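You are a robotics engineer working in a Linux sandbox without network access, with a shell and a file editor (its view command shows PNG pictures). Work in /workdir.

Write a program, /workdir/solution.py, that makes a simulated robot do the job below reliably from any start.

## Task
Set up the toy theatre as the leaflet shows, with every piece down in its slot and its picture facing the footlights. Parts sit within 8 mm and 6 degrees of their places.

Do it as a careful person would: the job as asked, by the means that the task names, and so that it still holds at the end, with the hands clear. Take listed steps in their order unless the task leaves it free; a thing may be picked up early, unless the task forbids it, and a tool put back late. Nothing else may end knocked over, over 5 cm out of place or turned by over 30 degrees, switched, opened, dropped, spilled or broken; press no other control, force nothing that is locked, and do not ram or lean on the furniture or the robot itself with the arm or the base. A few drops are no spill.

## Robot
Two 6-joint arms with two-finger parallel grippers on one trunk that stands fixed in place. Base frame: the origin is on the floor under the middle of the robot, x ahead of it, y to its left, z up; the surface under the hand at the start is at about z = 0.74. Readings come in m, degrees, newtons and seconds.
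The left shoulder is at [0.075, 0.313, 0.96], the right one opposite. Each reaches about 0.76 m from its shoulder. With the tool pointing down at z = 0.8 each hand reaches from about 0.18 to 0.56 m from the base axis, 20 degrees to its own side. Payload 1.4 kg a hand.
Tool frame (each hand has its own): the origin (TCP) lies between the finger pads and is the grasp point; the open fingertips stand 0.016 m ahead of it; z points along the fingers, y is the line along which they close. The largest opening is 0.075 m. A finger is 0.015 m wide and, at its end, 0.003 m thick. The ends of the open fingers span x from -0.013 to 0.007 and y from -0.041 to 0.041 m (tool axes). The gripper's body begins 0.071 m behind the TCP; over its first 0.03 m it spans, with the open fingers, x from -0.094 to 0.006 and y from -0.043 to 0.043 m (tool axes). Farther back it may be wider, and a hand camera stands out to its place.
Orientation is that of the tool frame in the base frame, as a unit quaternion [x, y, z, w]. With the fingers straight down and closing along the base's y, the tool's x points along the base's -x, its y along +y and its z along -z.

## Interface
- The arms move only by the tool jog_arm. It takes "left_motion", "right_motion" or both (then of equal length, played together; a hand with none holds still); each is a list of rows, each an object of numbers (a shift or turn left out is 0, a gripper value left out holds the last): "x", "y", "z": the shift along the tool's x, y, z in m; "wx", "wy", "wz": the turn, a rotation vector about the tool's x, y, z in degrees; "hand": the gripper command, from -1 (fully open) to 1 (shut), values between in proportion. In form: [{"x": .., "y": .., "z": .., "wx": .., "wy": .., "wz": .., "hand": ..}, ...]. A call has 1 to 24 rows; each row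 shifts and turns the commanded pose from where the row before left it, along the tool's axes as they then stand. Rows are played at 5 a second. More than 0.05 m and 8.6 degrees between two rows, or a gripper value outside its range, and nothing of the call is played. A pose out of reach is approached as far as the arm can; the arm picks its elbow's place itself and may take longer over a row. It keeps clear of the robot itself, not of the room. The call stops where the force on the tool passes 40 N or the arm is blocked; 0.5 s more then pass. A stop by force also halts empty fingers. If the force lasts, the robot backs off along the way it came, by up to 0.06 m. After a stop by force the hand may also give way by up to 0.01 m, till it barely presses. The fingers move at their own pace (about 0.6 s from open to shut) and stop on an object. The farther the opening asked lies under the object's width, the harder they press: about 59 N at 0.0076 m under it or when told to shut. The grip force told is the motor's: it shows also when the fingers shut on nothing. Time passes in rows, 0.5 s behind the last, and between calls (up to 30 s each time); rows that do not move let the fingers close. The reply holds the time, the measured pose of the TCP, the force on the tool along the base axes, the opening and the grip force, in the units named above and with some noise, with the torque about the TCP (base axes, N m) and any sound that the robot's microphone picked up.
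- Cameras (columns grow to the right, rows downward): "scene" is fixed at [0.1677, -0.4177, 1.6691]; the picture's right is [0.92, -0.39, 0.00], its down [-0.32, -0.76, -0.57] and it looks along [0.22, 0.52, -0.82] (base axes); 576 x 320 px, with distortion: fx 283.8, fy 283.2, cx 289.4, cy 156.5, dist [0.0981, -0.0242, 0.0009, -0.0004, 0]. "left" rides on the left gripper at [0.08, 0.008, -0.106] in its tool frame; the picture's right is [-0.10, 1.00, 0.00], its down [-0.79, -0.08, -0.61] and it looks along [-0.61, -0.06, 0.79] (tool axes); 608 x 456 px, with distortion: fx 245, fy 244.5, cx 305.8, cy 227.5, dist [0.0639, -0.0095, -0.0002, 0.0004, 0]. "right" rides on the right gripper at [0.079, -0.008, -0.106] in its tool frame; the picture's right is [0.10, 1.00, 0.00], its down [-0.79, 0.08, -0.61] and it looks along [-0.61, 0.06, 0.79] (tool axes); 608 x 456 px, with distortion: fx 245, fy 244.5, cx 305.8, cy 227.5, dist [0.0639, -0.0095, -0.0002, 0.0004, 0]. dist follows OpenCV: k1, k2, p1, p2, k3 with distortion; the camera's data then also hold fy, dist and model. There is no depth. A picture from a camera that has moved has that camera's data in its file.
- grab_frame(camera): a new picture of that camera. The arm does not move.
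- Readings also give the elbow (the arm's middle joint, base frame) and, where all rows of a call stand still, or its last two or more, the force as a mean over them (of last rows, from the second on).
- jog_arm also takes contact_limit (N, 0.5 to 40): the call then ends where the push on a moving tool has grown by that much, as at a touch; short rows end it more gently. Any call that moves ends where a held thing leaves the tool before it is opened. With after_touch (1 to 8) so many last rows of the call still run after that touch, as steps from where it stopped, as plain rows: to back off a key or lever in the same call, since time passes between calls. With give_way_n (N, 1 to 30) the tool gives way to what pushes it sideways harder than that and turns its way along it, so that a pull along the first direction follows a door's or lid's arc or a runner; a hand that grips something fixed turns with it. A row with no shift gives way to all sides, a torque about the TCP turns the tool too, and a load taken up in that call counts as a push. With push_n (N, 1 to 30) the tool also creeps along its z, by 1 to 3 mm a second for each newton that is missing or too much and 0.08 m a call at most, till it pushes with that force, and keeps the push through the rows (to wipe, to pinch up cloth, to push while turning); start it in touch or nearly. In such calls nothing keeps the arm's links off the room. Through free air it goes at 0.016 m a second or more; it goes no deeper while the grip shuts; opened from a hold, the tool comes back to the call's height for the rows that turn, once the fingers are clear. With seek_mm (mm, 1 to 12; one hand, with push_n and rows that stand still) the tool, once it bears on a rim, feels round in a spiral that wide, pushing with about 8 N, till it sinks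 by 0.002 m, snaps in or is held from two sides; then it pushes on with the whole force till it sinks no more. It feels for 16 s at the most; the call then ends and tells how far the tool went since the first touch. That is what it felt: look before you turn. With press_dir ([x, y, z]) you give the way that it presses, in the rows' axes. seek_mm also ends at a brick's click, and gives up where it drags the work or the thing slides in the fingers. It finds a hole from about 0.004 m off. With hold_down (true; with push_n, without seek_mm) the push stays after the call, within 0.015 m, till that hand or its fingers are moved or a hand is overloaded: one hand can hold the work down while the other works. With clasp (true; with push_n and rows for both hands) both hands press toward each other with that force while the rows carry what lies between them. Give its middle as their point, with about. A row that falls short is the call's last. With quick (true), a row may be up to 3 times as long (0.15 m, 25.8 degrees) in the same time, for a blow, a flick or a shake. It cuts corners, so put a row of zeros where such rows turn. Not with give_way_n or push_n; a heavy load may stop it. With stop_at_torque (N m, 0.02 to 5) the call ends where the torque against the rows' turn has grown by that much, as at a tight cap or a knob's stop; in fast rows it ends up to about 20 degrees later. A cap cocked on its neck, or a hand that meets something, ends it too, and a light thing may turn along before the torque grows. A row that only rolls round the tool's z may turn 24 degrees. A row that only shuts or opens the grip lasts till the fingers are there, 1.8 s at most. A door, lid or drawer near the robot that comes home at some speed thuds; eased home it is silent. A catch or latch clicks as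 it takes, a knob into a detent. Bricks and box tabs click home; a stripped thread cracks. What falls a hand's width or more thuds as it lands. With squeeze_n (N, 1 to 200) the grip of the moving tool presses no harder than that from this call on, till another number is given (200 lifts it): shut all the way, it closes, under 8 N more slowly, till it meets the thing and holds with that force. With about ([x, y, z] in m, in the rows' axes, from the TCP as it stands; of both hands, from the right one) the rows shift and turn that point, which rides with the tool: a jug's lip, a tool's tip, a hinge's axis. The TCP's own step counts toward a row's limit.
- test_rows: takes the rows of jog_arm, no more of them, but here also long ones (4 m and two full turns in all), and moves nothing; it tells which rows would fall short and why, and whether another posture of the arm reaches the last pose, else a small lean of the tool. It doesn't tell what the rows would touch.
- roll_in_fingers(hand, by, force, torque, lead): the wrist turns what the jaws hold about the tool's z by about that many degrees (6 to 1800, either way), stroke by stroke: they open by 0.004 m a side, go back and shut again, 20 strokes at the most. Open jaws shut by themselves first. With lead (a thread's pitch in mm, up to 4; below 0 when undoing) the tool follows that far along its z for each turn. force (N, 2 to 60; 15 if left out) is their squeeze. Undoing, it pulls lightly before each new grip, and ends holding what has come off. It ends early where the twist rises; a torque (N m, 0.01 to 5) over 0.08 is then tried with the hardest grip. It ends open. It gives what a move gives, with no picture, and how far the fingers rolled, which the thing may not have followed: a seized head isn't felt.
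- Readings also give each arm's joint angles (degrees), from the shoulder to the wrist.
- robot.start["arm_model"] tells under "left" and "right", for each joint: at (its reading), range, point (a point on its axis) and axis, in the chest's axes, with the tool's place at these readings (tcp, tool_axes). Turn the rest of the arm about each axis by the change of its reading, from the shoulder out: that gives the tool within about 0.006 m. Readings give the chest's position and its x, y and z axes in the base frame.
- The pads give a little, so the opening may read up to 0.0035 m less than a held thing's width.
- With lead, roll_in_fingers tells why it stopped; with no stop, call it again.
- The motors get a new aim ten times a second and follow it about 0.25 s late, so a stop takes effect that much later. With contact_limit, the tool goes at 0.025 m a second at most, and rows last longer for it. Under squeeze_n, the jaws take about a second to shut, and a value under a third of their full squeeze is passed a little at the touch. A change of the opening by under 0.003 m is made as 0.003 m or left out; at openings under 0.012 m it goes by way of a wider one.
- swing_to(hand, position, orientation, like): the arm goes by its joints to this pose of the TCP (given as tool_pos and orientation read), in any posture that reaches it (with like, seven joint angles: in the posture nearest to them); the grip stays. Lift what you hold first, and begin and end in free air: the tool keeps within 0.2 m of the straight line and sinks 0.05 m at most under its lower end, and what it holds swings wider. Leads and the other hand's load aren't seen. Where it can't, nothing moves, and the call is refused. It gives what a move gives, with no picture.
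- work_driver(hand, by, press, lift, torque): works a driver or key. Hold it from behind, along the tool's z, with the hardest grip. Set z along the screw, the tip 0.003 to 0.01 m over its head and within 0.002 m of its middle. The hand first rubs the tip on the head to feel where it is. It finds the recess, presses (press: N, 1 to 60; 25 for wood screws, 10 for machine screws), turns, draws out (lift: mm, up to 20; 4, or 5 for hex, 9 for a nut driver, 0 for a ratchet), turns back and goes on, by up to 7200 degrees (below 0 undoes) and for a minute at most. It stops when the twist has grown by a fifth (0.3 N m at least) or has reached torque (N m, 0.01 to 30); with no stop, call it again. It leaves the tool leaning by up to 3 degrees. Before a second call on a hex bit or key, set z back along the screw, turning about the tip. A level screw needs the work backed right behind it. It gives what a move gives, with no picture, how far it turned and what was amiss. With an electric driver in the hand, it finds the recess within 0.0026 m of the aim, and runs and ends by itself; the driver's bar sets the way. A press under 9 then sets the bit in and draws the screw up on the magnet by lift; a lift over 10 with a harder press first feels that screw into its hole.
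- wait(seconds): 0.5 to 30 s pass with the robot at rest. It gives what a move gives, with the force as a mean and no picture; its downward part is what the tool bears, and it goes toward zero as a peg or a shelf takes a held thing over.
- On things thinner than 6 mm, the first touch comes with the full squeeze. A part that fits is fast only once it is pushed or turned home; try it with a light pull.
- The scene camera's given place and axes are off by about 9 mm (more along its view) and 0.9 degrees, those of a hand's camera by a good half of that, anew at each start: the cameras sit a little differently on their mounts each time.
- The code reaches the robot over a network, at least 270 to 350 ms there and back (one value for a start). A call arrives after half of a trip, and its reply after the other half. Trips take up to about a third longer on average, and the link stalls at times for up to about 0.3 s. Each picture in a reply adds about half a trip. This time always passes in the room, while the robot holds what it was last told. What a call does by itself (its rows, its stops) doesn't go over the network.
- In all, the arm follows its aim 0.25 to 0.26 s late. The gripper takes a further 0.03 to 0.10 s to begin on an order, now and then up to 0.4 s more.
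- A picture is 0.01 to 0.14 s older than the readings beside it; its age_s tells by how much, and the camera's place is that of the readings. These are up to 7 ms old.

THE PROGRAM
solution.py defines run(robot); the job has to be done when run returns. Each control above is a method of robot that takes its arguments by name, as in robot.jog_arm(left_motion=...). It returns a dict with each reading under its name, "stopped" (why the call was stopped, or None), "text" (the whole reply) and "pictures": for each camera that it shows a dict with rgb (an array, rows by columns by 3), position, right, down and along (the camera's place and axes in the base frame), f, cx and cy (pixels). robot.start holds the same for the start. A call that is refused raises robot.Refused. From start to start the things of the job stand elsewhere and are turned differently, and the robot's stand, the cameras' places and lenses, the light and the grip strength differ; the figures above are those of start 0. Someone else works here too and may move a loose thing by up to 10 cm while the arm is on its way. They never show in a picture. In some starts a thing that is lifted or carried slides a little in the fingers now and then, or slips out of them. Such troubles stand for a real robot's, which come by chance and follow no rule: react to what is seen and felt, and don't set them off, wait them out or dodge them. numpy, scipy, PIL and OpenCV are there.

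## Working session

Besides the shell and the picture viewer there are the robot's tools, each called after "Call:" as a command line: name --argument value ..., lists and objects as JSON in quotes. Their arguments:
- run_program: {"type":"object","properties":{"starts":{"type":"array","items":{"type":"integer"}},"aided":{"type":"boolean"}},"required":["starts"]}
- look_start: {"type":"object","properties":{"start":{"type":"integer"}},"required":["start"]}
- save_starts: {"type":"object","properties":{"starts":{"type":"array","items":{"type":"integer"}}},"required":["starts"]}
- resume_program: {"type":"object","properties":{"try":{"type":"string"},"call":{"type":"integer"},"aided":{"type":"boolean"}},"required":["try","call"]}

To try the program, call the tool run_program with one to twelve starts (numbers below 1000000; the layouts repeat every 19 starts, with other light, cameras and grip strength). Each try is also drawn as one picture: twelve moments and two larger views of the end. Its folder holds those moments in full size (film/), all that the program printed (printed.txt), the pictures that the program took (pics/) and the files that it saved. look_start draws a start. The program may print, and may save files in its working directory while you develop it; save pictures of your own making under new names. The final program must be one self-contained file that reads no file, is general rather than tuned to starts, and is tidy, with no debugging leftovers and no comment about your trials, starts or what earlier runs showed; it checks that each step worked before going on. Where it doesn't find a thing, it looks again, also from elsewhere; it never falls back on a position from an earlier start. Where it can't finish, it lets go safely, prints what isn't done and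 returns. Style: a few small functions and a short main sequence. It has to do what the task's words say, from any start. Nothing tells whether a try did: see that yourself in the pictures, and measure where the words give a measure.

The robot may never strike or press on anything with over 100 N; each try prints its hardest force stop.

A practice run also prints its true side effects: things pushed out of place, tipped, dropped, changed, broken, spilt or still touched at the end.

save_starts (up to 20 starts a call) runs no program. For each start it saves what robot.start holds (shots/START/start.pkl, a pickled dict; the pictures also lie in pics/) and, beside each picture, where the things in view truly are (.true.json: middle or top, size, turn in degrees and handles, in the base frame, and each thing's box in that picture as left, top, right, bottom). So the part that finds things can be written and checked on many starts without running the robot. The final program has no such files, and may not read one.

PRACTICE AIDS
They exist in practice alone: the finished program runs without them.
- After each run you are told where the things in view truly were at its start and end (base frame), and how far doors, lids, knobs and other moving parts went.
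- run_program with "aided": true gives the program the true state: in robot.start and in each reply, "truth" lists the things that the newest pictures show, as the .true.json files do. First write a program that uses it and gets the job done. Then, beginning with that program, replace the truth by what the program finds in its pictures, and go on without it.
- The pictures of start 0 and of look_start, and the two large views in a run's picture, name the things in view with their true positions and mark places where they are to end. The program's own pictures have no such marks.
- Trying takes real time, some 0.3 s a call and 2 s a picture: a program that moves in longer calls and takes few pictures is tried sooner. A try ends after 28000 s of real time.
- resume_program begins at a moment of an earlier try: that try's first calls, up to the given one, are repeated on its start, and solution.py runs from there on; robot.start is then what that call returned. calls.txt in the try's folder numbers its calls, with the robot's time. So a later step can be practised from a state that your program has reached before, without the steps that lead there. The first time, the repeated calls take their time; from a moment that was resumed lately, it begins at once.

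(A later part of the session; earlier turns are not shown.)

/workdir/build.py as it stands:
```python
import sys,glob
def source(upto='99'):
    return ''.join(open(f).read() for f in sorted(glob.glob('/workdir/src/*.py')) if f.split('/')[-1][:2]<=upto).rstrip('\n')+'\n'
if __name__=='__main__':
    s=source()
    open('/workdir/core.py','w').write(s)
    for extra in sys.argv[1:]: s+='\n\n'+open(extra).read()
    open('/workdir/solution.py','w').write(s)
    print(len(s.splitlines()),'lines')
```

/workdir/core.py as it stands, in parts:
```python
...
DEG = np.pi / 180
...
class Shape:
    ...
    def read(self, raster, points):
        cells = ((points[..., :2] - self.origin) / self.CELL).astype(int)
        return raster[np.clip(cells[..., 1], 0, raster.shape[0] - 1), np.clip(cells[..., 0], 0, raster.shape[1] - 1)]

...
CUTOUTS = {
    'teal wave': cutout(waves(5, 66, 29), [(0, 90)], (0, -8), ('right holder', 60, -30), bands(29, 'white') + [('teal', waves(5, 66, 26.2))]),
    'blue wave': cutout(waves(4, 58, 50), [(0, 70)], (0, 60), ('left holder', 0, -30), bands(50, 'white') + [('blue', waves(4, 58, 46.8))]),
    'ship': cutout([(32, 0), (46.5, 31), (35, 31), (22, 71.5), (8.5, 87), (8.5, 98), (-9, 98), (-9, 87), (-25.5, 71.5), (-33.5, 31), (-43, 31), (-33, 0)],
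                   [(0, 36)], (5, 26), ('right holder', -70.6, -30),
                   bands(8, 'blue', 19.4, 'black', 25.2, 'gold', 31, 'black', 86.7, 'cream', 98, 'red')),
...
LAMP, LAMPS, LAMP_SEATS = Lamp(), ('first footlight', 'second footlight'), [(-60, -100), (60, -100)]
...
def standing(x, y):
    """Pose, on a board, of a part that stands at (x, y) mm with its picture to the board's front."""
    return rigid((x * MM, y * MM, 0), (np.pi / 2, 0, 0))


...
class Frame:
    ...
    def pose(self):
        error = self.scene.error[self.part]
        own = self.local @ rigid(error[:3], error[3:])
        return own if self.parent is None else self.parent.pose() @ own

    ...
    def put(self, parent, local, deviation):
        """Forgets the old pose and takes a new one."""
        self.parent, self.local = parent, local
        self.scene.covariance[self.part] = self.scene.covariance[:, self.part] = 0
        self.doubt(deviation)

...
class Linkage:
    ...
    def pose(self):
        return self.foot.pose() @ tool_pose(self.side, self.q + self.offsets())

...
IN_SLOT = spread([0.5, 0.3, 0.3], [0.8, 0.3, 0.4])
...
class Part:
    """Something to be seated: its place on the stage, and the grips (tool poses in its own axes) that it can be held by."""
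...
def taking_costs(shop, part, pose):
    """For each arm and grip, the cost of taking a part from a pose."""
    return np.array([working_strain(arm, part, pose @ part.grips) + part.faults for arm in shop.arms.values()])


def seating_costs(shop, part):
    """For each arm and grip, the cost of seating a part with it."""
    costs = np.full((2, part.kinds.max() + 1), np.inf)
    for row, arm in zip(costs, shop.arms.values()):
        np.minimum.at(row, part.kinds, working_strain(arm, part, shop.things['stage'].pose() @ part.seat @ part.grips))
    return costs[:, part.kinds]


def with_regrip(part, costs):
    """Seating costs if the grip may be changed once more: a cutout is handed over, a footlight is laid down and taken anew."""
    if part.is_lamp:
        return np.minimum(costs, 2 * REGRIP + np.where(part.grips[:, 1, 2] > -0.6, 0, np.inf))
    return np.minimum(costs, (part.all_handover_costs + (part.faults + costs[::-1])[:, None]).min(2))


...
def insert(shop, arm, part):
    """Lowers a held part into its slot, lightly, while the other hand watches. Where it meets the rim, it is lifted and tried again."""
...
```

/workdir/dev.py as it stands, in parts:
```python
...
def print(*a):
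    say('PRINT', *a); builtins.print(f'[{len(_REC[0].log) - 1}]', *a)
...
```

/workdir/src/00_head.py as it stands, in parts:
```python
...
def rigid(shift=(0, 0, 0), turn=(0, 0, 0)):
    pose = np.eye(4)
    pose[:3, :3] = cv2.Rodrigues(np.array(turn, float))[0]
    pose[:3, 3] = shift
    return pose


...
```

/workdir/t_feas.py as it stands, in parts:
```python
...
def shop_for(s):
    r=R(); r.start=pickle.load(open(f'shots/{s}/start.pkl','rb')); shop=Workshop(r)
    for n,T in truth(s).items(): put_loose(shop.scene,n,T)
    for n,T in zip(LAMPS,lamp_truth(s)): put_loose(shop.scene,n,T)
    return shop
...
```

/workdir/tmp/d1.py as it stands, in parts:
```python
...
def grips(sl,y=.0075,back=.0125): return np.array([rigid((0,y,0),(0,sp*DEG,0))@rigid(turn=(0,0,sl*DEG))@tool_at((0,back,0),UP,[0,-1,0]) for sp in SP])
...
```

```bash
    """Gives each footlight the socket that makes the two easiest to seat."""
    def effort(places):
        for lamp, place in zip(lamps, places):
            lamp.seat = standing(*place)
        return sum(min(first_grip(shop, lamp)[0], 100) for lamp in lamps)

    effort(min(permutations(LAMP_SEATS), key=effort))


def advance(shop, parts, left):
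    """Takes the next step with the first of the parts that are left. Tells whether that part is now seated."""
    part = left[0]
    find_boards(shop)
    for name in LAMPS:
        if name not in shop.things:
            find_lamp(shop, name)
    arm = shop.holding(shop.things[part.name])
    if arm is None:
        if part is parts[0]:
            share_out_sockets(shop, parts[:2])
        if not part.is_lamp:
            bring_within_reach(shop, parts, left)
        take(shop, part)
        return False
    direct = best_seat(shop, arm, part)[0]
    if part.is_lamp and np.isinf(direct):
        lay_down(shop, arm, part)
    elif not part.is_lamp and direct > REGRIP and next_grip(shop, arm, part)[0] < direct:
        hand_over(shop, arm, part, next_grip(shop, arm, part)[1])
    elif np.isinf(direct):
        raise Trouble(f'the {part.name} cannot be brought to its slot')
    else:
        insert(shop, arm, part)
    return shop.things[part.name].parent is shop.things['stage'] and is_seated(shop, part)


def install(shop, parts, left):
    """Works on the first of the parts that are left until it is seated. Tells whether that came about."""
    for _ in range(16):
        try:
            if advance(shop, parts, left):
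                return True
        except Trouble as trouble:
            print(f'{left[0].name}: {trouble}')
            shop.recover()
    return False


def finish(shop, left):
    """Lays down what a hand still holds, and takes both hands away."""
    for arm in shop.arms.values():
        try:
            if arm.load:
                lay_down(shop, arm, left[0])
            shop.rest(arm)
        except Trouble as trouble:
            print(f'The {arm.side} hand could not be cleared: {trouble}')


def run(robot):
    shop = Workshop(robot)
    parts = [Part(name, place) for name, place in zip(LAMPS, LAMP_SEATS)] + [Part(name, piece.seat) for name, piece in CUTOUTS.items()]
    left = list(parts)
    for camera in ('scene', 'left', 'right'):
        shop.look(camera, robot.start['pictures'][camera])
    survey(shop)
    while left and install(shop, parts, left):
        left.pop(0)
    finish(shop, left)
    print('Not done: ' + ', '.join(part.name for part in left) if left else 'The theatre is set up.')
E
python3 - <<'E'
def sub(f,a,b):
    s=open(f).read(); assert s.count(a)==1,(f,a,s.count(a)); open(f,'w').write(s.replace(a,b))
sub('src/00_head.py','from types import','from contextlib import contextmanager\nfrom functools import cached_property\nfrom itertools import permutations, product\nfrom types import')
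sub('src/80_grips.py','''    def distrust(self, grip):
        """Makes a grip that has led to trouble, and those like it, less likely to be chosen again."""
        self.faults += 3 * ((norm(self.grips[:, :3, 3] - grip[:3, 3]) < 0.02) & (self.grips[:, :3, 2] @ grip[:3, 2] > 0.96))
''','''    @contextmanager
    def trying(self, grip):
        """A grip that leads to trouble, and those like it, become less likely to be chosen again."""
        try:
            yield
        except Trouble:
            self.faults += 2 * ((norm(self.grips[:, :3, 3] - grip[:3, 3]) < 0.02) & (self.grips[:, :3, 2] @ grip[:3, 2] > 0.96))
            raise
''')
sub('src/80_grips.py','''AJAR = 0.017
BACK_OFF = rigid((0, 0, -0.035))
REGRIP''','REGRIP')
sub('src/50_motion.py','''class Trouble(''','''AJAR = 0.017
BACK_OFF = rigid((0, 0, -0.035))


class Trouble(''')
sub('src/50_motion.py','''    def set_gap(self, gap, **options):
        self.jog([{'hand': float(1 - 2 * gap / OPEN)}], **options)
''','''    def set_gap(self, gap):
        self.jog([{'hand': float(1 - 2 * min(gap / OPEN, 1))}])

    def release(self):
        """Opens the fingers, and draws them back if the arm has room for that."""
        self.load = None
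        self.set_gap(self.gap + MM + AJAR)
        self.servo.doubt(0.15 * DEG)
        if self.room(self.reach(self.pose() @ BACK_OFF)) > 0:
            self.line(self.pose() @ BACK_OFF, 0.006)
''')
sub('src/70_looking.py','''BULB_HEIGHT = TABLE_Z + LAMP.PEG + LAMP.BULB
''','''BULB_HEIGHT = TABLE_Z + LAMP.PEG + LAMP.BULB
TABLE_SPOTS = np.array(list(product(np.arange(0.18, 0.72, 0.03), np.arange(-0.6, 0.65, 0.03), [BULB_HEIGHT - 0.01])))
''')
sub('src/70_looking.py','''        self.things, self.lost, self.bulbs = self.scene.things, set(BOARDS), []
''','''        self.things, self.lost, self.homes, self.bulbs, self.unseen = self.scene.things, set(BOARDS), {}, [], TABLE_SPOTS
''')
sub('src/70_looking.py','''        self.lost -= {name for name in BOARDS if name in self.lost and search_board(view, name)}
        if camera in self.arms and self.other(self.arms[camera]).load:
            self.match_load(view, self.other(self.arms[camera]))
        if any(name not in self.things for name in LAMPS):
            self.bulbs += bulbs(view)
        return view
''','''        for name in BOARDS:
            if name in self.lost and search_board(view, name):
                self.found(self.things[name])
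        for arm in self.arms.values():
            if arm.load and camera != 'scene' and (camera != arm.side or arm.load.shape is LAMP):
                self.match_load(view, arm)
        if any(name not in self.things for name in LAMPS):
            self.bulbs += bulbs(view)
            self.unseen = self.unseen[~self.settles(view, self.unseen)]
        return view

    def settles(self, view, spots):
        """Which spots of the table a view shows closely enough to find a footlight, or lie under a board."""
        eye, local = view.frame.pose()[:3, 3], carried(inverse(view.frame.pose()), spots)
        shown = view.shows(view.project(local)) & (local[:, 2] > 0.05) & (local[:, 2] < 0.5) & (self.scene.cast(eye, spots - eye)[0] > 1)
        boards = [self.things[name] for name in BOARDS if name not in self.lost]
        return np.any([shown] + [board.shape.distance(carried(inverse(board.pose()), spots)) < 0.005 for board in boards], 0)

    def found(self, board):
        """A board's home is where it was first seen, or where someone else has put it since."""
        self.lost.remove(board.name)
        if board.name not in self.homes or norm(board.pose()[:3, 3] - self.homes[board.name][:3, 3]) > 0.05:
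            self.homes[board.name] = board.pose()

    def lose(self, thing):
        if thing.name in BOARDS:
            self.lost.add(thing.name)
        else:
            del self.things[thing.name]
            self.bulbs, self.unseen = [(1, np.r_[thing.pose()[:2, 3], BULB_HEIGHT])], TABLE_SPOTS

    def recover(self):
        """After trouble: a hand that is shut on nothing has lost its load."""
        for arm in self.arms.values():
            if arm.load:
                arm.jog([{}], may_stop=True)
                if arm.gap < 2 * MM:
                    self.lose(arm.load)
                    arm.load = None
''')
E
cat > dev.py <<'E'
import pickle, time as _time, os, traceback, builtins
np.set_printoptions(linewidth=200, suppress=True, precision=2)
class Recorder:
    def __init__(self, robot):
        self.robot, self.start, self.Refused, self.log, self.t = robot, robot.start, robot.Refused, [('start', {}, self.strip(robot.start))], 0
    def strip(self, r):
        return dict(r, pictures={c: {k: v for k, v in p.items() if k != 'rgb'} for c, p in r.get('pictures', {}).items()})
    def __getattr__(self, name):
        def call(**kw):
            try: r = getattr(self.robot, name)(**kw)
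            except self.robot.Refused as e:
                self.log.append((name, kw, dict(refused=str(e)))); raise
            self.log.append((name, kw, self.strip(r))); self.t = r.get('time_s', self.t)
            if r.get('stopped') or 'heard' in r.get('text', '').lower() or 'sound' in r.get('text', '').lower(): say('!!', r.get('stopped'), '|', r['text'].split('time_s')[0][-300:].replace('\n', ' '))
            return r
        return call
    def save(self): pickle.dump(self.log, open('log.pkl', 'wb'))
def overlay(view, name):
    im = cv2.resize(np.uint8(np.clip(view.rgb * (0.7 + 0.3 * view.clear[..., None]), 0, 255)), None, fx=1.5, fy=1.5, interpolation=cv2.INTER_CUBIC)
    for f in view.__dict__.get('fits', []):
        for s, g in zip(view.project(f.edges.points()), f.good):
            cv2.circle(im, (int((s[0] + .5) * 24 - 8), int((s[1] + .5) * 24 - 8)), 10, (0, 255, 0) if g else (255, 0, 255), -1, cv2.LINE_AA, 4)
    cv2.imwrite(name, im[..., ::-1], [cv2.IMWRITE_JPEG_QUALITY, 85])
_accept = View.accept
def _logged_accept(self, fit):
    self.__dict__.setdefault('fits', []).append(fit); _accept(self, fit)
View.accept = _logged_accept
_look = Workshop.look
def _logged_look(self, camera, *a, **k):
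    view = _look(self, camera, *a, **k); n = len(self.robot.log) - 1
    loads = {a.load for a in self.arms.values()}
    say(f'look {camera}', ' '.join(f'{m.name[:7]}:{f:.2f}' for m, f in view.shares.items() if m.parent is None or m in loads or f < .65), 'LOST' * bool(self.lost), *self.lost,
        *[f'grip{mmdeg(twist_between(_GRIP[0], inverse(t.local)))}' for t in loads if t and _GRIP], *[f'seat{where(self)}' for t in loads if t and _PART])
    if hasattr(view, 'rgb'): overlay(view, f'v{n:03d}_{camera}.jpg')
    return view
Workshop.look = _logged_look
_REC, _GRIP, _PART = [], [], []
def where(shop):
    part = _PART[0]; return mmdeg(twist_between(shop.things['stage'].pose() @ part.seat, shop.things[part.name].pose()))
def say(*a):
    r = _REC[0]
    with open('dev.txt', 'a') as f: builtins.print(f'[{len(r.log) - 1} {r.t:.0f}s]', *a, file=f)
def print(*a):
    say('PRINT', *a); builtins.print(f'[{len(_REC[0].log) - 1}]', *a)
def mmdeg(t): return np.round(t / spread(1, 1), 1)
def _brief(x):
    if isinstance(x, Arm): return x.side
    if isinstance(x, (Part, Frame)): return x.name
    if isinstance(x, np.ndarray) and x.shape == (4, 4): return f'{np.round(x[:3, 3] * 1000)}'
    if isinstance(x, tuple): return '(' + ' '.join(map(_brief, x)) + ')'
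    if isinstance(x, (float, np.floating)): return f'{x:.3g}'
    if isinstance(x, (str, int, np.integer, bool, np.bool_)): return str(x)
    return '-' if x is None else ''
def _trace(name, result=False):
    f = globals()[name]
    def g(*a, **k):
        if name == 'insert': _PART[:] = [a[2]]
        if name in ('take', 'hand_over', 'lay_down'): _PART[:] = []
        if name == 'hold': _GRIP[:] = [a[2]]
        if name == 'grasp': G = a[2].grips[a[3]]; say('  grip', np.round(G[:3, 3] * 1000), 'z', G[:3, 2], 'y', G[:3, 1])
        if not result: say(name.upper(), *map(_brief, a))
        t = _time.process_time(); out = f(*a, **k)
        if name == 'grasp': say('  got', mmdeg(twist_between(G, out)), 'gap', a[1].gap)
        if result and (out is not None or name != 'better_place'): say(' ', name, *map(_brief, a), '->', _brief(out), f'cpu {_time.process_time() - t:.1f}')
        return out
    globals()[name] = g
for _n in ('take', 'hand_over', 'lay_down', 'insert', 'slide', 'find_lamp', 'finish', 'grasp', 'hold'): _trace(_n)
for _n in ('first_grip', 'next_grip', 'is_seated', 'better_place', 'search_lamp', 'raised'): _trace(_n, True)
_line = Arm.line
def _logged_line(self, goals, *a, **k):
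    _line(self, goals, *a, **k); e = np.reshape(goals, (-1, 4, 4))[-1]
    say('  line', self.side, 'miss', np.round((self.pose()[:3, 3] - e[:3, 3]) * 1000, 1), mmdeg(twist_between(e, self.pose()))[3:], 'F', self.reading.get(self.side + '_force'))
Arm.line = _logged_line
def recorded(body):
    def run(robot):
        rec = Recorder(robot); _REC[:] = [rec]; t = _time.time()
        try: body(rec)
        except Exception: say(traceback.format_exc()); builtins.print(traceback.format_exc()[-900:])
        rec.save(); builtins.print('calls', len(rec.log), 'robot', round(rec.t), 'real', round(_time.time() - t), 'cpu', round(_time.process_time()))
    return run
run = recorded(run)
E
cat > oracle.py <<'E'
"""Planning test: kinematic robot, true poses instead of pictures."""
import sys, os, shutil, pickle, json, build, numpy as np
from types import SimpleNamespace
class Refused(Exception): pass
def go(s):
    d=f'/workdir/tmp/or{s}'; shutil.rmtree(d,ignore_errors=True); os.makedirs(d); os.chdir(d)
    C={}; exec(compile(build.source(),'core.py','exec'),C); g=SimpleNamespace(**C)
    start=pickle.load(open(f'/workdir/shots/{s}/start.pkl','rb'))
    things={}
    for c in ('scene','left','right'):
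        for x in json.load(open(f'/workdir/shots/{s}/pics/000_{c}.true.json'))['things']: things[x['name'],tuple(x['centre'])]=x
    shops=[]
    class Mock:
        def __init__(m):
            m.Refused=Refused; m.start=start; m.r=dict(start); m.t=0
            m.T={c:g.tool_pose(c,g.read_posture(c,start)) for c in g.SIDES}
        def jog_arm(m,**k):
            for c in m.T:
                for row in k.get(c+'_motion',[]):
                    v=lambda n:row.get(n,0); m.t+=.2
                    m.T[c]=m.T[c]@g.rigid((v('x'),v('y'),v('z')),np.radians([v('wx'),v('wy'),v('wz')]))
                    if 'hand' in row: m.r[c+'_finger_gap']=max(W[0]-.001,(1-row['hand'])*.0375)
                q=np.degrees(g.joint_angles(c,m.T[c])); sg=g.SIDES[c]
                m.r[c+'_joint angles']=[-sg*q[0],q[1],0,q[2],q[3],90+sg*q[4],-sg*q[5]]; m.r[c+'_tool_pos']=m.T[c][:3,3]
            m.t+=1; m.r.update(time_s=m.t,pictures={},text='',stopped=None); return dict(m.r)
    W=[0]
    _grasp=C['grasp']
    def grasp(shop,arm,part,index): W[0]=part.widths[index]; return _grasp(shop,arm,part,index)
    C['grasp']=grasp
    g.Servo.lead=lambda self,ways:0*ways
    real_look=g.Workshop.look
    def look(shop,camera,picture=None):
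        if picture is not None:
            real_look(shop,camera,picture)
            if camera=='right':
                L=[x for x in things.values() if 'foot' in x['name']]
                if len(L)<2: L.append(dict(centre=[.6,.3,.76]))
                for n,x in zip(g.LAMPS,L):
                    c=x['centre']
                    g.put_loose(shop.scene,n,g.rigid((c[0],c[1],g.TABLE_Z+g.LAMP.PEG),(np.pi/2,0,0)) if c[2]>.757 else g.rigid(c,(0,0,x['yaw']*g.DEG))@g.rigid((0,-.006,0)))
        v=SimpleNamespace(shares={t:1. for t in shop.things.values()})
        if camera!='scene' and picture is None:
            arm=shop.arms[camera]; eye=(arm.pose()@arm.camera.local)
        return v
    g.Workshop.look=look
    _vp=C['viewpoint']
    def vp(*a):
        q,seen=_vp(*a); C['say'](f'  viewpoint {a[0].arm.side} worth {seen.mean():.2f} seen {(seen>0).mean():.2f}'); return q,seen
    C['viewpoint']=vp
    exec(compile(open('/workdir/dev.py').read(),'dev.py','exec'),C)
    import io,contextlib
    o=io.StringIO()
    with contextlib.redirect_stdout(o): C['run'](Mock())
    L=open('dev.txt').read().splitlines()
    ev=[' '.join(l.split()[2:]) for l in L if any(k in l for k in ('HAND_OVER','SLIDE','LAY_DOWN'))]
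    vw=[l.split()[-3] for l in L if 'viewpoint' in l]
    return f'== {s}: '+' | '.join(ev)+'\n   views '+' '.join(vw)+'\n   '+o.getvalue().strip().replace('\n','\n   ')[-900:]
if __name__=='__main__':
    from multiprocessing import Pool
    with Pool(2,maxtasksperchild=1) as P:
        for r in P.imap(go,list(map(int,sys.argv[1:])) or range(19)): print(r,flush=True)
E
python3 build.py; time OPENBLAS_NUM_THREADS=1 python3 oracle.py 0 13
```

```text
1904 lines
== 0: 
   views 0.00 0.00 0.34 0.22 0.41 0.13
     [107] lighthouse: the lighthouse cannot be reached
   [107] lighthouse: the lighthouse cannot be reached
   [107] lighthouse: the lighthouse cannot be reached
   [107] lighthouse: the lighthouse cannot be reached
   [107] lighthouse: the lighthouse cannot be reached
   [107] lighthouse: the lighthouse cannot be reached
   [107] lighthouse: the lighthouse cannot be reached
   [107] lighthouse: the lighthouse cannot be reached
   [107] lighthouse: the lighthouse cannot be reached
   [107] lighthouse: the lighthouse cannot be reached
   [107] lighthouse: the lighthouse cannot be reached
   [107] lighthouse: the lighthouse cannot be reached
   [107] lighthouse: the lighthouse cannot be reached
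   [107] lighthouse: the lighthouse cannot be reached
   [107] lighthouse: the lighthouse cannot be reached
   [110] Not done: lighthouse, tree, cliff, sky, arch
   calls 111 robot 299 real 35 cpu 35
== 13: 
   views 
   [8] first footlight: the first footlight cannot be reached
   [8] first footlight: the first footlight cannot be reached
   [8] first footlight: the first footlight cannot be reached
   [8] first footlight: the first footlight cannot be reached
   [8] first footlight: the first footlight cannot be reached
   [8] first footlight: the first footlight cannot be reached
   [8] first footlight: the first footlight cannot be reached
   [8] first footlight: the first footlight cannot be reached
   [8] first footlight: the first footlight cannot be reached
   [8] first footlight: the first footlight cannot be reached
   [8] first footlight: the first footlight cannot be reached
   [8] first footlight: the first footlight cannot be reached
   [10] Not done: first footlight, second footlight, teal wave, blue wave, ship, castle, lighthouse, tree, cliff, sky, arch
   calls 11 robot 25 real 31 cpu 31
real	0m35.777s
user	1m5.846s
sys	0m0.567s
```

```bash
cd /workdir && head -60 tmp/or0/dev.txt | cut -c1-200; cat > tmp/d4.py <<'E'
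import sys; sys.path.insert(0,'/workdir')
import build; open('/workdir/core.py','w').write(build.source())
from core import *
import pickle,json,time
exec(open('/workdir/t_vis1.py').read().split('def make')[0].split('from camlib import camT')[1])
exec('class R'+open('/workdir/t_feas.py').read().split('class R')[1].split('GR=')[0])
np.set_printoptions(linewidth=250, suppress=True, precision=1)
if __name__=='__main__':
    shop=shop_for(0); part=Part('lighthouse',CUTOUTS['lighthouse'].seat)
    t=time.time(); M=part.all_handover_costs; print(time.time()-t,np.isfinite(M).mean())
    tk=taking_costs(shop,part,shop.things['lighthouse'].pose()); se=seating_costs(shop,part)
    d=lambda i:(np.round(part.grips[i][:2,3]*1000),round(np.arctan2(part.grips[i][0,2],-part.grips[i][1,2])/DEG),part.grips[i][2,1])
    print(np.isfinite(tk).sum(1),np.isfinite(se).sum(1))
    print([d(i) for i in np.flatnonzero(np.isfinite(tk[1]))][::4])
    print([d(i) for i in np.flatnonzero(np.isfinite(se[0]))][::4])
E
cd /workdir; python3 tmp/d4.py | sed 's/np.float64//g; s/array//g'
```

```text
[0 0s] look scene right h:1.00 leaflet:1.00 LOST stage left holder
[0 0s] look left right h:1.00 leaflet:1.00 stage:1.00 left ho:1.00 
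[0 0s] look right right h:1.00 leaflet:1.00 stage:1.00 left ho:1.00 first f:1.00 second :1.00 
[1 5s] look left right h:1.00 leaflet:1.00 stage:1.00 left ho:1.00 first f:1.00 second :1.00 
[2 8s] look left right h:1.00 leaflet:1.00 stage:1.00 left ho:1.00 first f:1.00 second :1.00 
[3 11s] look left right h:1.00 leaflet:1.00 stage:1.00 left ho:1.00 first f:1.00 second :1.00 
[5 16s] look right right h:1.00 leaflet:1.00 stage:1.00 left ho:1.00 first f:1.00 second :1.00 
[6 18s] look right right h:1.00 leaflet:1.00 stage:1.00 left ho:1.00 first f:1.00 second :1.00 
[7 22s] look right right h:1.00 leaflet:1.00 stage:1.00 left ho:1.00 first f:1.00 second :1.00 
[8 24s]   first_grip  first footlight -> (3.65 left 293) cpu 0.1
[8 24s]   first_grip  second footlight -> (6.75 right 187) cpu 0.2
[8 24s]   first_grip  first footlight -> (3.48 left 293) cpu 0.1
[8 24s]   first_grip  second footlight -> (7.56 left 222) cpu 0.2
[8 24s]   first_grip  first footlight -> (3.65 left 293) cpu 0.1
[8 24s]   first_grip  second footlight -> (6.75 right 187) cpu 0.2
[8 24s] TAKE  first footlight
[8 24s]   first_grip  first footlight -> (3.65 left 293) cpu 0.1
[8 24s]   grip [ 0. 20.  0.] z [ 0. -1.  0.] y [0.97 0.   0.26]
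[8 24s] GRASP  left first footlight 293
[10 31s] look left right h:1.00 leaflet:1.00 stage:1.00 left ho:1.00 first f:1.00 second :1.00 
[12 33s]   line left miss [-0.  0.  0.] [ 0.  0. -0.] F [-0.3, -0.5, 0.5]
[12 33s] look left right h:1.00 leaflet:1.00 stage:1.00 left ho:1.00 first f:1.00 second :1.00 
[13 35s]   line left miss [-0.  0.  0.] [ 0.  0. -0.] F [-0.3, -0.5, 0.5]
[14 36s]   got [ 0.  0. -0. -0.  0. -0.] gap 0.017
[14 36s] HOLD left first footlight [ 0. 20. -0.]
[15 39s]   line left miss [-0.  0.  0.] [ 0.  0. -0.] F [-0.3, -0.5, 0.5]
[15 39s] INSERT  left first footlight
[16 41s] look left right h:1.00 leaflet:1.00 stage:1.00 left ho:1.00 first f:1.00 second :1.00  grip[ 0.  0.  0. -0.  0. -0.] seat[  -6.6   46.7    1.7   -3.5 -179.8    0.7]
[16 41s]   viewpoint right worth 0.00 seen 0.00
[16 41s] look right right h:1.00 leaflet:1.00 stage:1.00 left ho:1.00 first f:1.00 second :1.00  grip[ 0.  0.  0. -0.  0. -0.] seat[  -6.6   46.7    1.7   -3.5 -179.8    0.7]
[17 43s] look right right h:1.00 leaflet:1.00 stage:1.00 left ho:1.00 first f:1.00 second :1.00  grip[ 0.  0.  0. -0.  0. -0.] seat[   0.   22.    0.    0. -180.    0.]
[17 43s] look left right h:1.00 leaflet:1.00 stage:1.00 left ho:1.00 first f:1.00 second :1.00  grip[ 0.  0.  0. -0.  0. -0.] seat[   0.   22.    0.    0. -180.    0.]
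[18 45s]   line left miss [-0.  0.  0.] [ 0.  0. -0.] F [-0.3, -0.5, 0.5]
[18 45s] look right right h:1.00 leaflet:1.00 stage:1.00 left ho:1.00 first f:1.00 second :1.00  grip[ 0.  0.  0. -0.  0. -0.] seat[   0.    4.    0.    0. -180.    0.]
[18 45s]   raised  first footlight -> 0.004 cpu 0.0
[19 47s]   line left miss [-0.  0.  0.] [ 0.  0. -0.] F [-0.3, -0.5, 0.5]
[19 47s]   raised  first footlight -> -0.001 cpu 0.0
[21 50s]   line left miss [-0.  0.  0.] [ 0.  0. -0.] F [-0.3, -0.5, 0.5]
[21 50s] look right right h:1.00 leaflet:1.00 stage:1.00 left ho:1.00 second :1.00 
[21 50s]   raised  first footlight -> 1.11e-16 cpu 0.0
[21 50s]   is_seated  first footlight -> True cpu 0.0
[21 50s] TAKE  second footlight
[21 50s]   first_grip  second footlight -> (6.75 right 187) cpu 0.2
[21 50s]   grip [ 2. 16.  9.] z [-0.18 -0.71 -0.68] y [-0.97  0.    0.26]
[21 50s] GRASP  right second footlight 187
[24 58s] look right right h:1.00 leaflet:1.00 stage:1.00 left ho:1.00 second :1.00 
[26 62s]   line right miss [-0. -0. -0.] [-0.  0.  0.] F [0.2, -0.3, -0.1]
[26 62s] look right right h:1.00 leaflet:1.00 stage:1.00 left ho:1.00 second :1.00 
[27 64s]   line right miss [-0. -0. -0.] [-0.  0.  0.] F [0.2, -0.3, -0.1]
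[28 65s]   got [ 0. -0. -0. -0.  0.  0.] gap 0.017
[28 65s] HOLD right second footlight [ 2. 16.  9.]
[29 67s]   line right miss [-0. -0. -0.] [-0.  0.  0.] F [0.2, -0.3, -0.1]
[29 67s] INSERT  right second footlight
[32 82s] look right right h:1.00 leaflet:1.00 stage:1.00 left ho:1.00 second :1.00  grip[-0. -0.  0.  0. -0.  0.] seat[  1.3  42.5  11.6  -0.9 140.8  -3.7]
[32 82s]   viewpoint left worth 0.00 seen 0.00
[32 82s] look left right h:1.00 leaflet:1.00 stage:1.00 left ho:1.00 second :1.00  grip[-0. -0.  0.  0. -0.  0.] seat[  1.3  42.5  11.6  -0.9 140.8  -3.7]
[33 84s] look left right h:1.00 leaflet:1.00 stage:1.00 left ho:1.00 second :1.00  grip[-0. -0.  0.  0. -0.  0.] seat[  0.  22.   0.   0. 140.   0.]
[33 84s] look right right h:1.00 leaflet:1.00 stage:1.00 left ho:1.00 second :1.00  grip[-0. -0.  0.  0. -0.  0.] seat[  0.  22.   0.   0. 140.   0.]
[34 86s]   line right miss [-0. -0.  0.] [ 0. -0. -0.] F [0.2, -0.3, -0.1]
[34 86s] look left right h:1.00 leaflet:1.00 stage:1.00 left ho:1.00 second :1.00  grip[-0. -0.  0.  0. -0.  0.] seat[  0.   4.  -0.   0. 140.  -0.]
3.600659132003784 0.049297766047695354
[  0 192] [69 49]
[(([ 4., 74.]), -70, (-1.0)), (([12., 74.]), -60, (-1.0)), (([  0., 106.]), -60, (-1.0)), (([ 0., 90.]), -60, (-1.0)), (([ 12., 126.]), -50, (1.0)), (([  4., 114.]), -50, (1.0)), (([12., 94.]), -50, (1.0)), (([12., 58.]), -50, (-1.0)), (([ 12., 118.]), -50, (-1.0)), (([  0., 106.]), -50, (-1.0)), (([ 0., 58.]), -50, (-1.0)), (([12., 94.]), -40, (1.0)), (([  0., 106.]), -40, (1.0)), (([12., 58.]), -40, (1.0)), (([-12.,  26.]), -40, (-1.0)), (([-12.,  58.]), -40, (-1.0)), (([-12.,  90.]), -40, (-1.0)), (([  0., 126.]), -40, (-1.0)), (([ 0., 90.]), -40, (-1.0)), (([ 4., 74.]), -30, (1.0)), (([12., 74.]), -30, (1.0)), (([12., 38.]), -30, (-1.0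)), (([-12., 106.]), -30, (-1.0)), (([12., 74.]), -30, (-1.0)), (([-4., 38.]), -30, (-1.0)), (([12., 74.]), -20, (1.0)), (([ 4., 90.]), -20, (1.0)), (([ 0., 74.]), -20, (1.0)), (([12., 74.]), -20, (-1.0)), (([-12., 114.]), -20, (-1.0)), (([-12.,  74.]), -20, (-1.0)), (([  0., 102.]), -20, (-1.0)), (([12., 98.]), -10, (1.0)), (([  4., 130.]), -10, (1.0)), (([-12., 110.]), -10, (-1.0)), (([ 0., 90.]), -10, (-1.0)), (([ 8., 58.]), -10, (-1.0)), (([12., 98.]), 0, (1.0)), (([ 0., 90.]), 0, (1.0)), (([-12.,  98.]), 0, (-1.0)), (([ 0., 90.]), 0, (-1.0)), (([ 0., 90.]), 10, (1.0)), (([ 0., 74.]), 10, (1.0)), (([  0., 106.]), 10, (-1.0)), (([12., 98.]), 20, (1.0)), (([12., 90.]), 20, (1.0)), (([-12., 114.]), 20, (-1.0)), (([  0., 126.]), 30, (1.0))]
[(([ 12., 118.]), -90, (1.0)), (([ 12., 110.]), -80, (1.0)), (([12., 90.]), -70, (1.0)), (([  4., 102.]), -70, (1.0)), (([ 12., 102.]), -60, (1.0)), (([  4., 110.]), -60, (1.0)), (([ 4., 90.]), -60, (1.0)), (([12., 58.]), -50, (1.0)), (([ 4., 74.]), -50, (1.0)), (([12., 70.]), -50, (1.0)), (([12., 90.]), -40, (1.0)), (([ 4., 90.]), -40, (1.0)), (([12., 62.]), -40, (1.0)), (([ 12., 114.]), -30, (1.0)), (([  4., 114.]), -30, (1.0)), (([12., 74.]), -20, (1.0)), (([ 4., 90.]), -20, (1.0)), (([ 0., 74.]), -20, (1.0))]
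```

```bash
cd /workdir && cat > tmp/d5.py <<'E'
from d4 import *
PARTS=[Part(n,p.seat) for n,p in CUTOUTS.items()]
def rests(shop,part):
    out=[]
    (m,L),=CUTOUTS[part.name].tabs if len(CUTOUTS[part.name].tabs)==1 else [(0,999)]
    for n,p in CUTOUTS.items():
        for b,(x,y) in (('stage',p.seat),(p.stock[0],p.stock[1:])):
            if shop.things[n].parent is not shop.things[b] or n==part.name:
                for mid,length in p.tabs:
                    if length>=L:
                        for f in (0,np.pi): out.append((b[:5]+':'+n[:5],shop.things[b].pose()@standing(x+mid,y)@rigid(turn=(0,f,0))))
    return out
def go(s):
    shop=shop_for(s); out=''
    for m in LAMPS: shop.things.pop(m,None)
    for part in PARTS:
        th=shop.things[part.name]; tk=taking_costs(shop,part,th.pose()); se=seating_costs(shop,part)
        if (tk+se).min()>8 and np.isfinite(tk.min()) and np.isfinite(se.min()):
            a=with_regrip(part,se); b=with_regrip(part,a); c=with_regrip(part,b)
            r=[]
            for n,P in rests(shop,part):
                x=taking_costs(shop,part,P); r.append(((tk+x-part.faults).min()+(x+se).min(),n))
            out+=f'\n{s} {part.name}: direct {(tk+se).min():.0f} air1 {(tk+a).min():.0f} air2 {(tk+b).min():.0f} air3 {(tk+c).min():.0f} rest {[(round(c),n) for c,n in sorted(r)[:3] if c<99]}'
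        th.put(shop.things['stage'],part.seat,IN_SLOT)
    return out
if __name__=='__main__':
    for p in PARTS: p.all_handover_costs
    from multiprocessing import Pool
    with Pool(2) as P: print(''.join(P.map(go,range(19))))
E
time OPENBLAS_NUM_THREADS=1 python3 tmp/d5.py
```

```text
0 lighthouse: direct inf air1 inf air2 inf air3 37 rest [(5, 'right:ship'), (5, 'stage:tree'), (5, 'stage:sky')]
0 cliff: direct inf air1 inf air2 inf air3 34 rest [(4, 'right:ship'), (4, 'right:teal '), (4, 'stage:sky')]
0 arch: direct inf air1 14 air2 14 air3 14 rest []
1 castle: direct inf air1 inf air2 inf air3 inf rest [(5, 'stage:cliff'), (6, 'stage:cliff'), (8, 'right:ship')]
1 lighthouse: direct inf air1 17 air2 17 air3 17 rest [(7, 'right:ship')]
1 tree: direct inf air1 inf air2 23 air3 23 rest [(4, 'stage:cliff'), (4, 'stage:cliff'), (6, 'right:teal ')]
1 sky: direct inf air1 17 air2 17 air3 17 rest []
2 castle: direct inf air1 13 air2 13 air3 13 rest [(4, 'stage:cliff'), (6, 'stage:tree'), (7, 'stage:tree')]
2 lighthouse: direct inf air1 20 air2 20 air3 20 rest [(5, 'stage:tree'), (6, 'stage:cliff'), (9, 'stage:cliff')]
2 sky: direct inf air1 14 air2 14 air3 14 rest []
3 lighthouse: direct inf air1 15 air2 15 air3 15 rest [(4, 'right:ship'), (5, 'right:teal '), (5, 'right:ship')]
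4 castle: direct inf air1 inf air2 23 air3 23 rest [(4, 'stage:light'), (4, 'stage:cliff'), (5, 'stage:sky')]
4 lighthouse: direct inf air1 16 air2 16 air3 16 rest [(5, 'right:ship'), (5, 'stage:tree'), (5, 'stage:tree')]
4 sky: direct inf air1 14 air2 14 air3 14 rest []
5 lighthouse: direct inf air1 19 air2 19 air3 19 rest [(6, 'stage:tree'), (7, 'stage:cliff')]
6 castle: direct inf air1 16 air2 16 air3 16 rest [(4, 'left :blue '), (4, 'stage:cliff'), (5, 'stage:tree')]
6 lighthouse: direct inf air1 inf air2 31 air3 31 rest [(6, 'stage:tree'), (6, 'stage:cliff'), (8, 'right:ship')]
7 blue wave: direct inf air1 15 air2 15 air3 15 rest []
7 tree: direct inf air1 14 air2 14 air3 14 rest [(4, 'stage:cliff'), (5, 'right:teal '), (5, 'left :blue ')]
7 sky: direct inf air1 17 air2 17 air3 17 rest []
7 arch: direct inf air1 16 air2 16 air3 16 rest []
8 lighthouse: direct inf air1 inf air2 inf air3 39 rest [(7, 'right:ship'), (8, 'stage:tree'), (8, 'stage:sky')]
8 cliff: direct inf air1 inf air2 inf air3 35 rest [(5, 'right:ship'), (5, 'stage:sky'), (6, 'stage:sky')]
8 arch: direct inf air1 13 air2 13 air3 13 rest []
9 castle: direct inf air1 15 air2 15 air3 15 rest [(4, 'stage:cliff'), (4, 'stage:tree'), (4, 'left :blue ')]
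9 lighthouse: direct inf air1 14 air2 14 air3 14 rest [(5, 'stage:tree'), (5, 'stage:cliff'), (7, 'stage:tree')]
9 sky: direct inf air1 14 air2 14 air3 14 rest []
12 castle: direct inf air1 14 air2 14 air3 14 rest [(4, 'stage:cliff'), (5, 'left :blue '), (6, 'stage:light')]
12 lighthouse: direct inf air1 14 air2 14 air3 14 rest [(5, 'stage:tree'), (6, 'stage:cliff'), (9, 'stage:sky')]
12 cliff: direct inf air1 16 air2 16 air3 16 rest [(7, 'left :tree')]
12 sky: direct inf air1 14 air2 14 air3 14 rest []
13 castle: direct 9 air1 9 air2 9 air3 9 rest [(3, 'stage:cliff'), (4, 'stage:light'), (4, 'stage:tree')]
13 lighthouse: direct inf air1 inf air2 27 air3 27 rest [(5, 'right:ship'), (5, 'right:ship'), (5, 'stage:tree')]
14 cliff: direct 10 air1 10 air2 10 air3 10 rest [(5, 'stage:sky'), (5, 'stage:sky'), (5, 'right:ship')]
14 arch: direct inf air1 15 air2 15 air3 15 rest []
15 lighthouse: direct inf air1 14 air2 14 air3 14 rest [(4, 'stage:tree'), (5, 'right:ship'), (5, 'stage:cliff')]
15 sky: direct inf air1 16 air2 16 air3 16 rest []
16 lighthouse: direct inf air1 15 air2 15 air3 15 rest [(5, 'stage:tree'), (6, 'stage:tree'), (17, 'stage:sky')]
17 castle: direct inf air1 inf air2 31 air3 31 rest [(5, 'stage:cliff'), (7, 'left :blue ')]
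17 lighthouse: direct inf air1 14 air2 14 air3 14 rest [(5, 'stage:tree'), (6, 'stage:cliff'), (14, 'stage:sky')]
18 castle: direct inf air1 inf air2 23 air3 23 rest [(4, 'stage:cliff'), (4, 'stage:sky'), (4, 'stage:light')]
18 lighthouse: direct inf air1 17 air2 17 air3 17 rest [(5, 'stage:tree'), (5, 'stage:tree'), (6, 'stage:cliff')]
real	1m10.185s
user	1m33.783s
sys	0m0.180s
```

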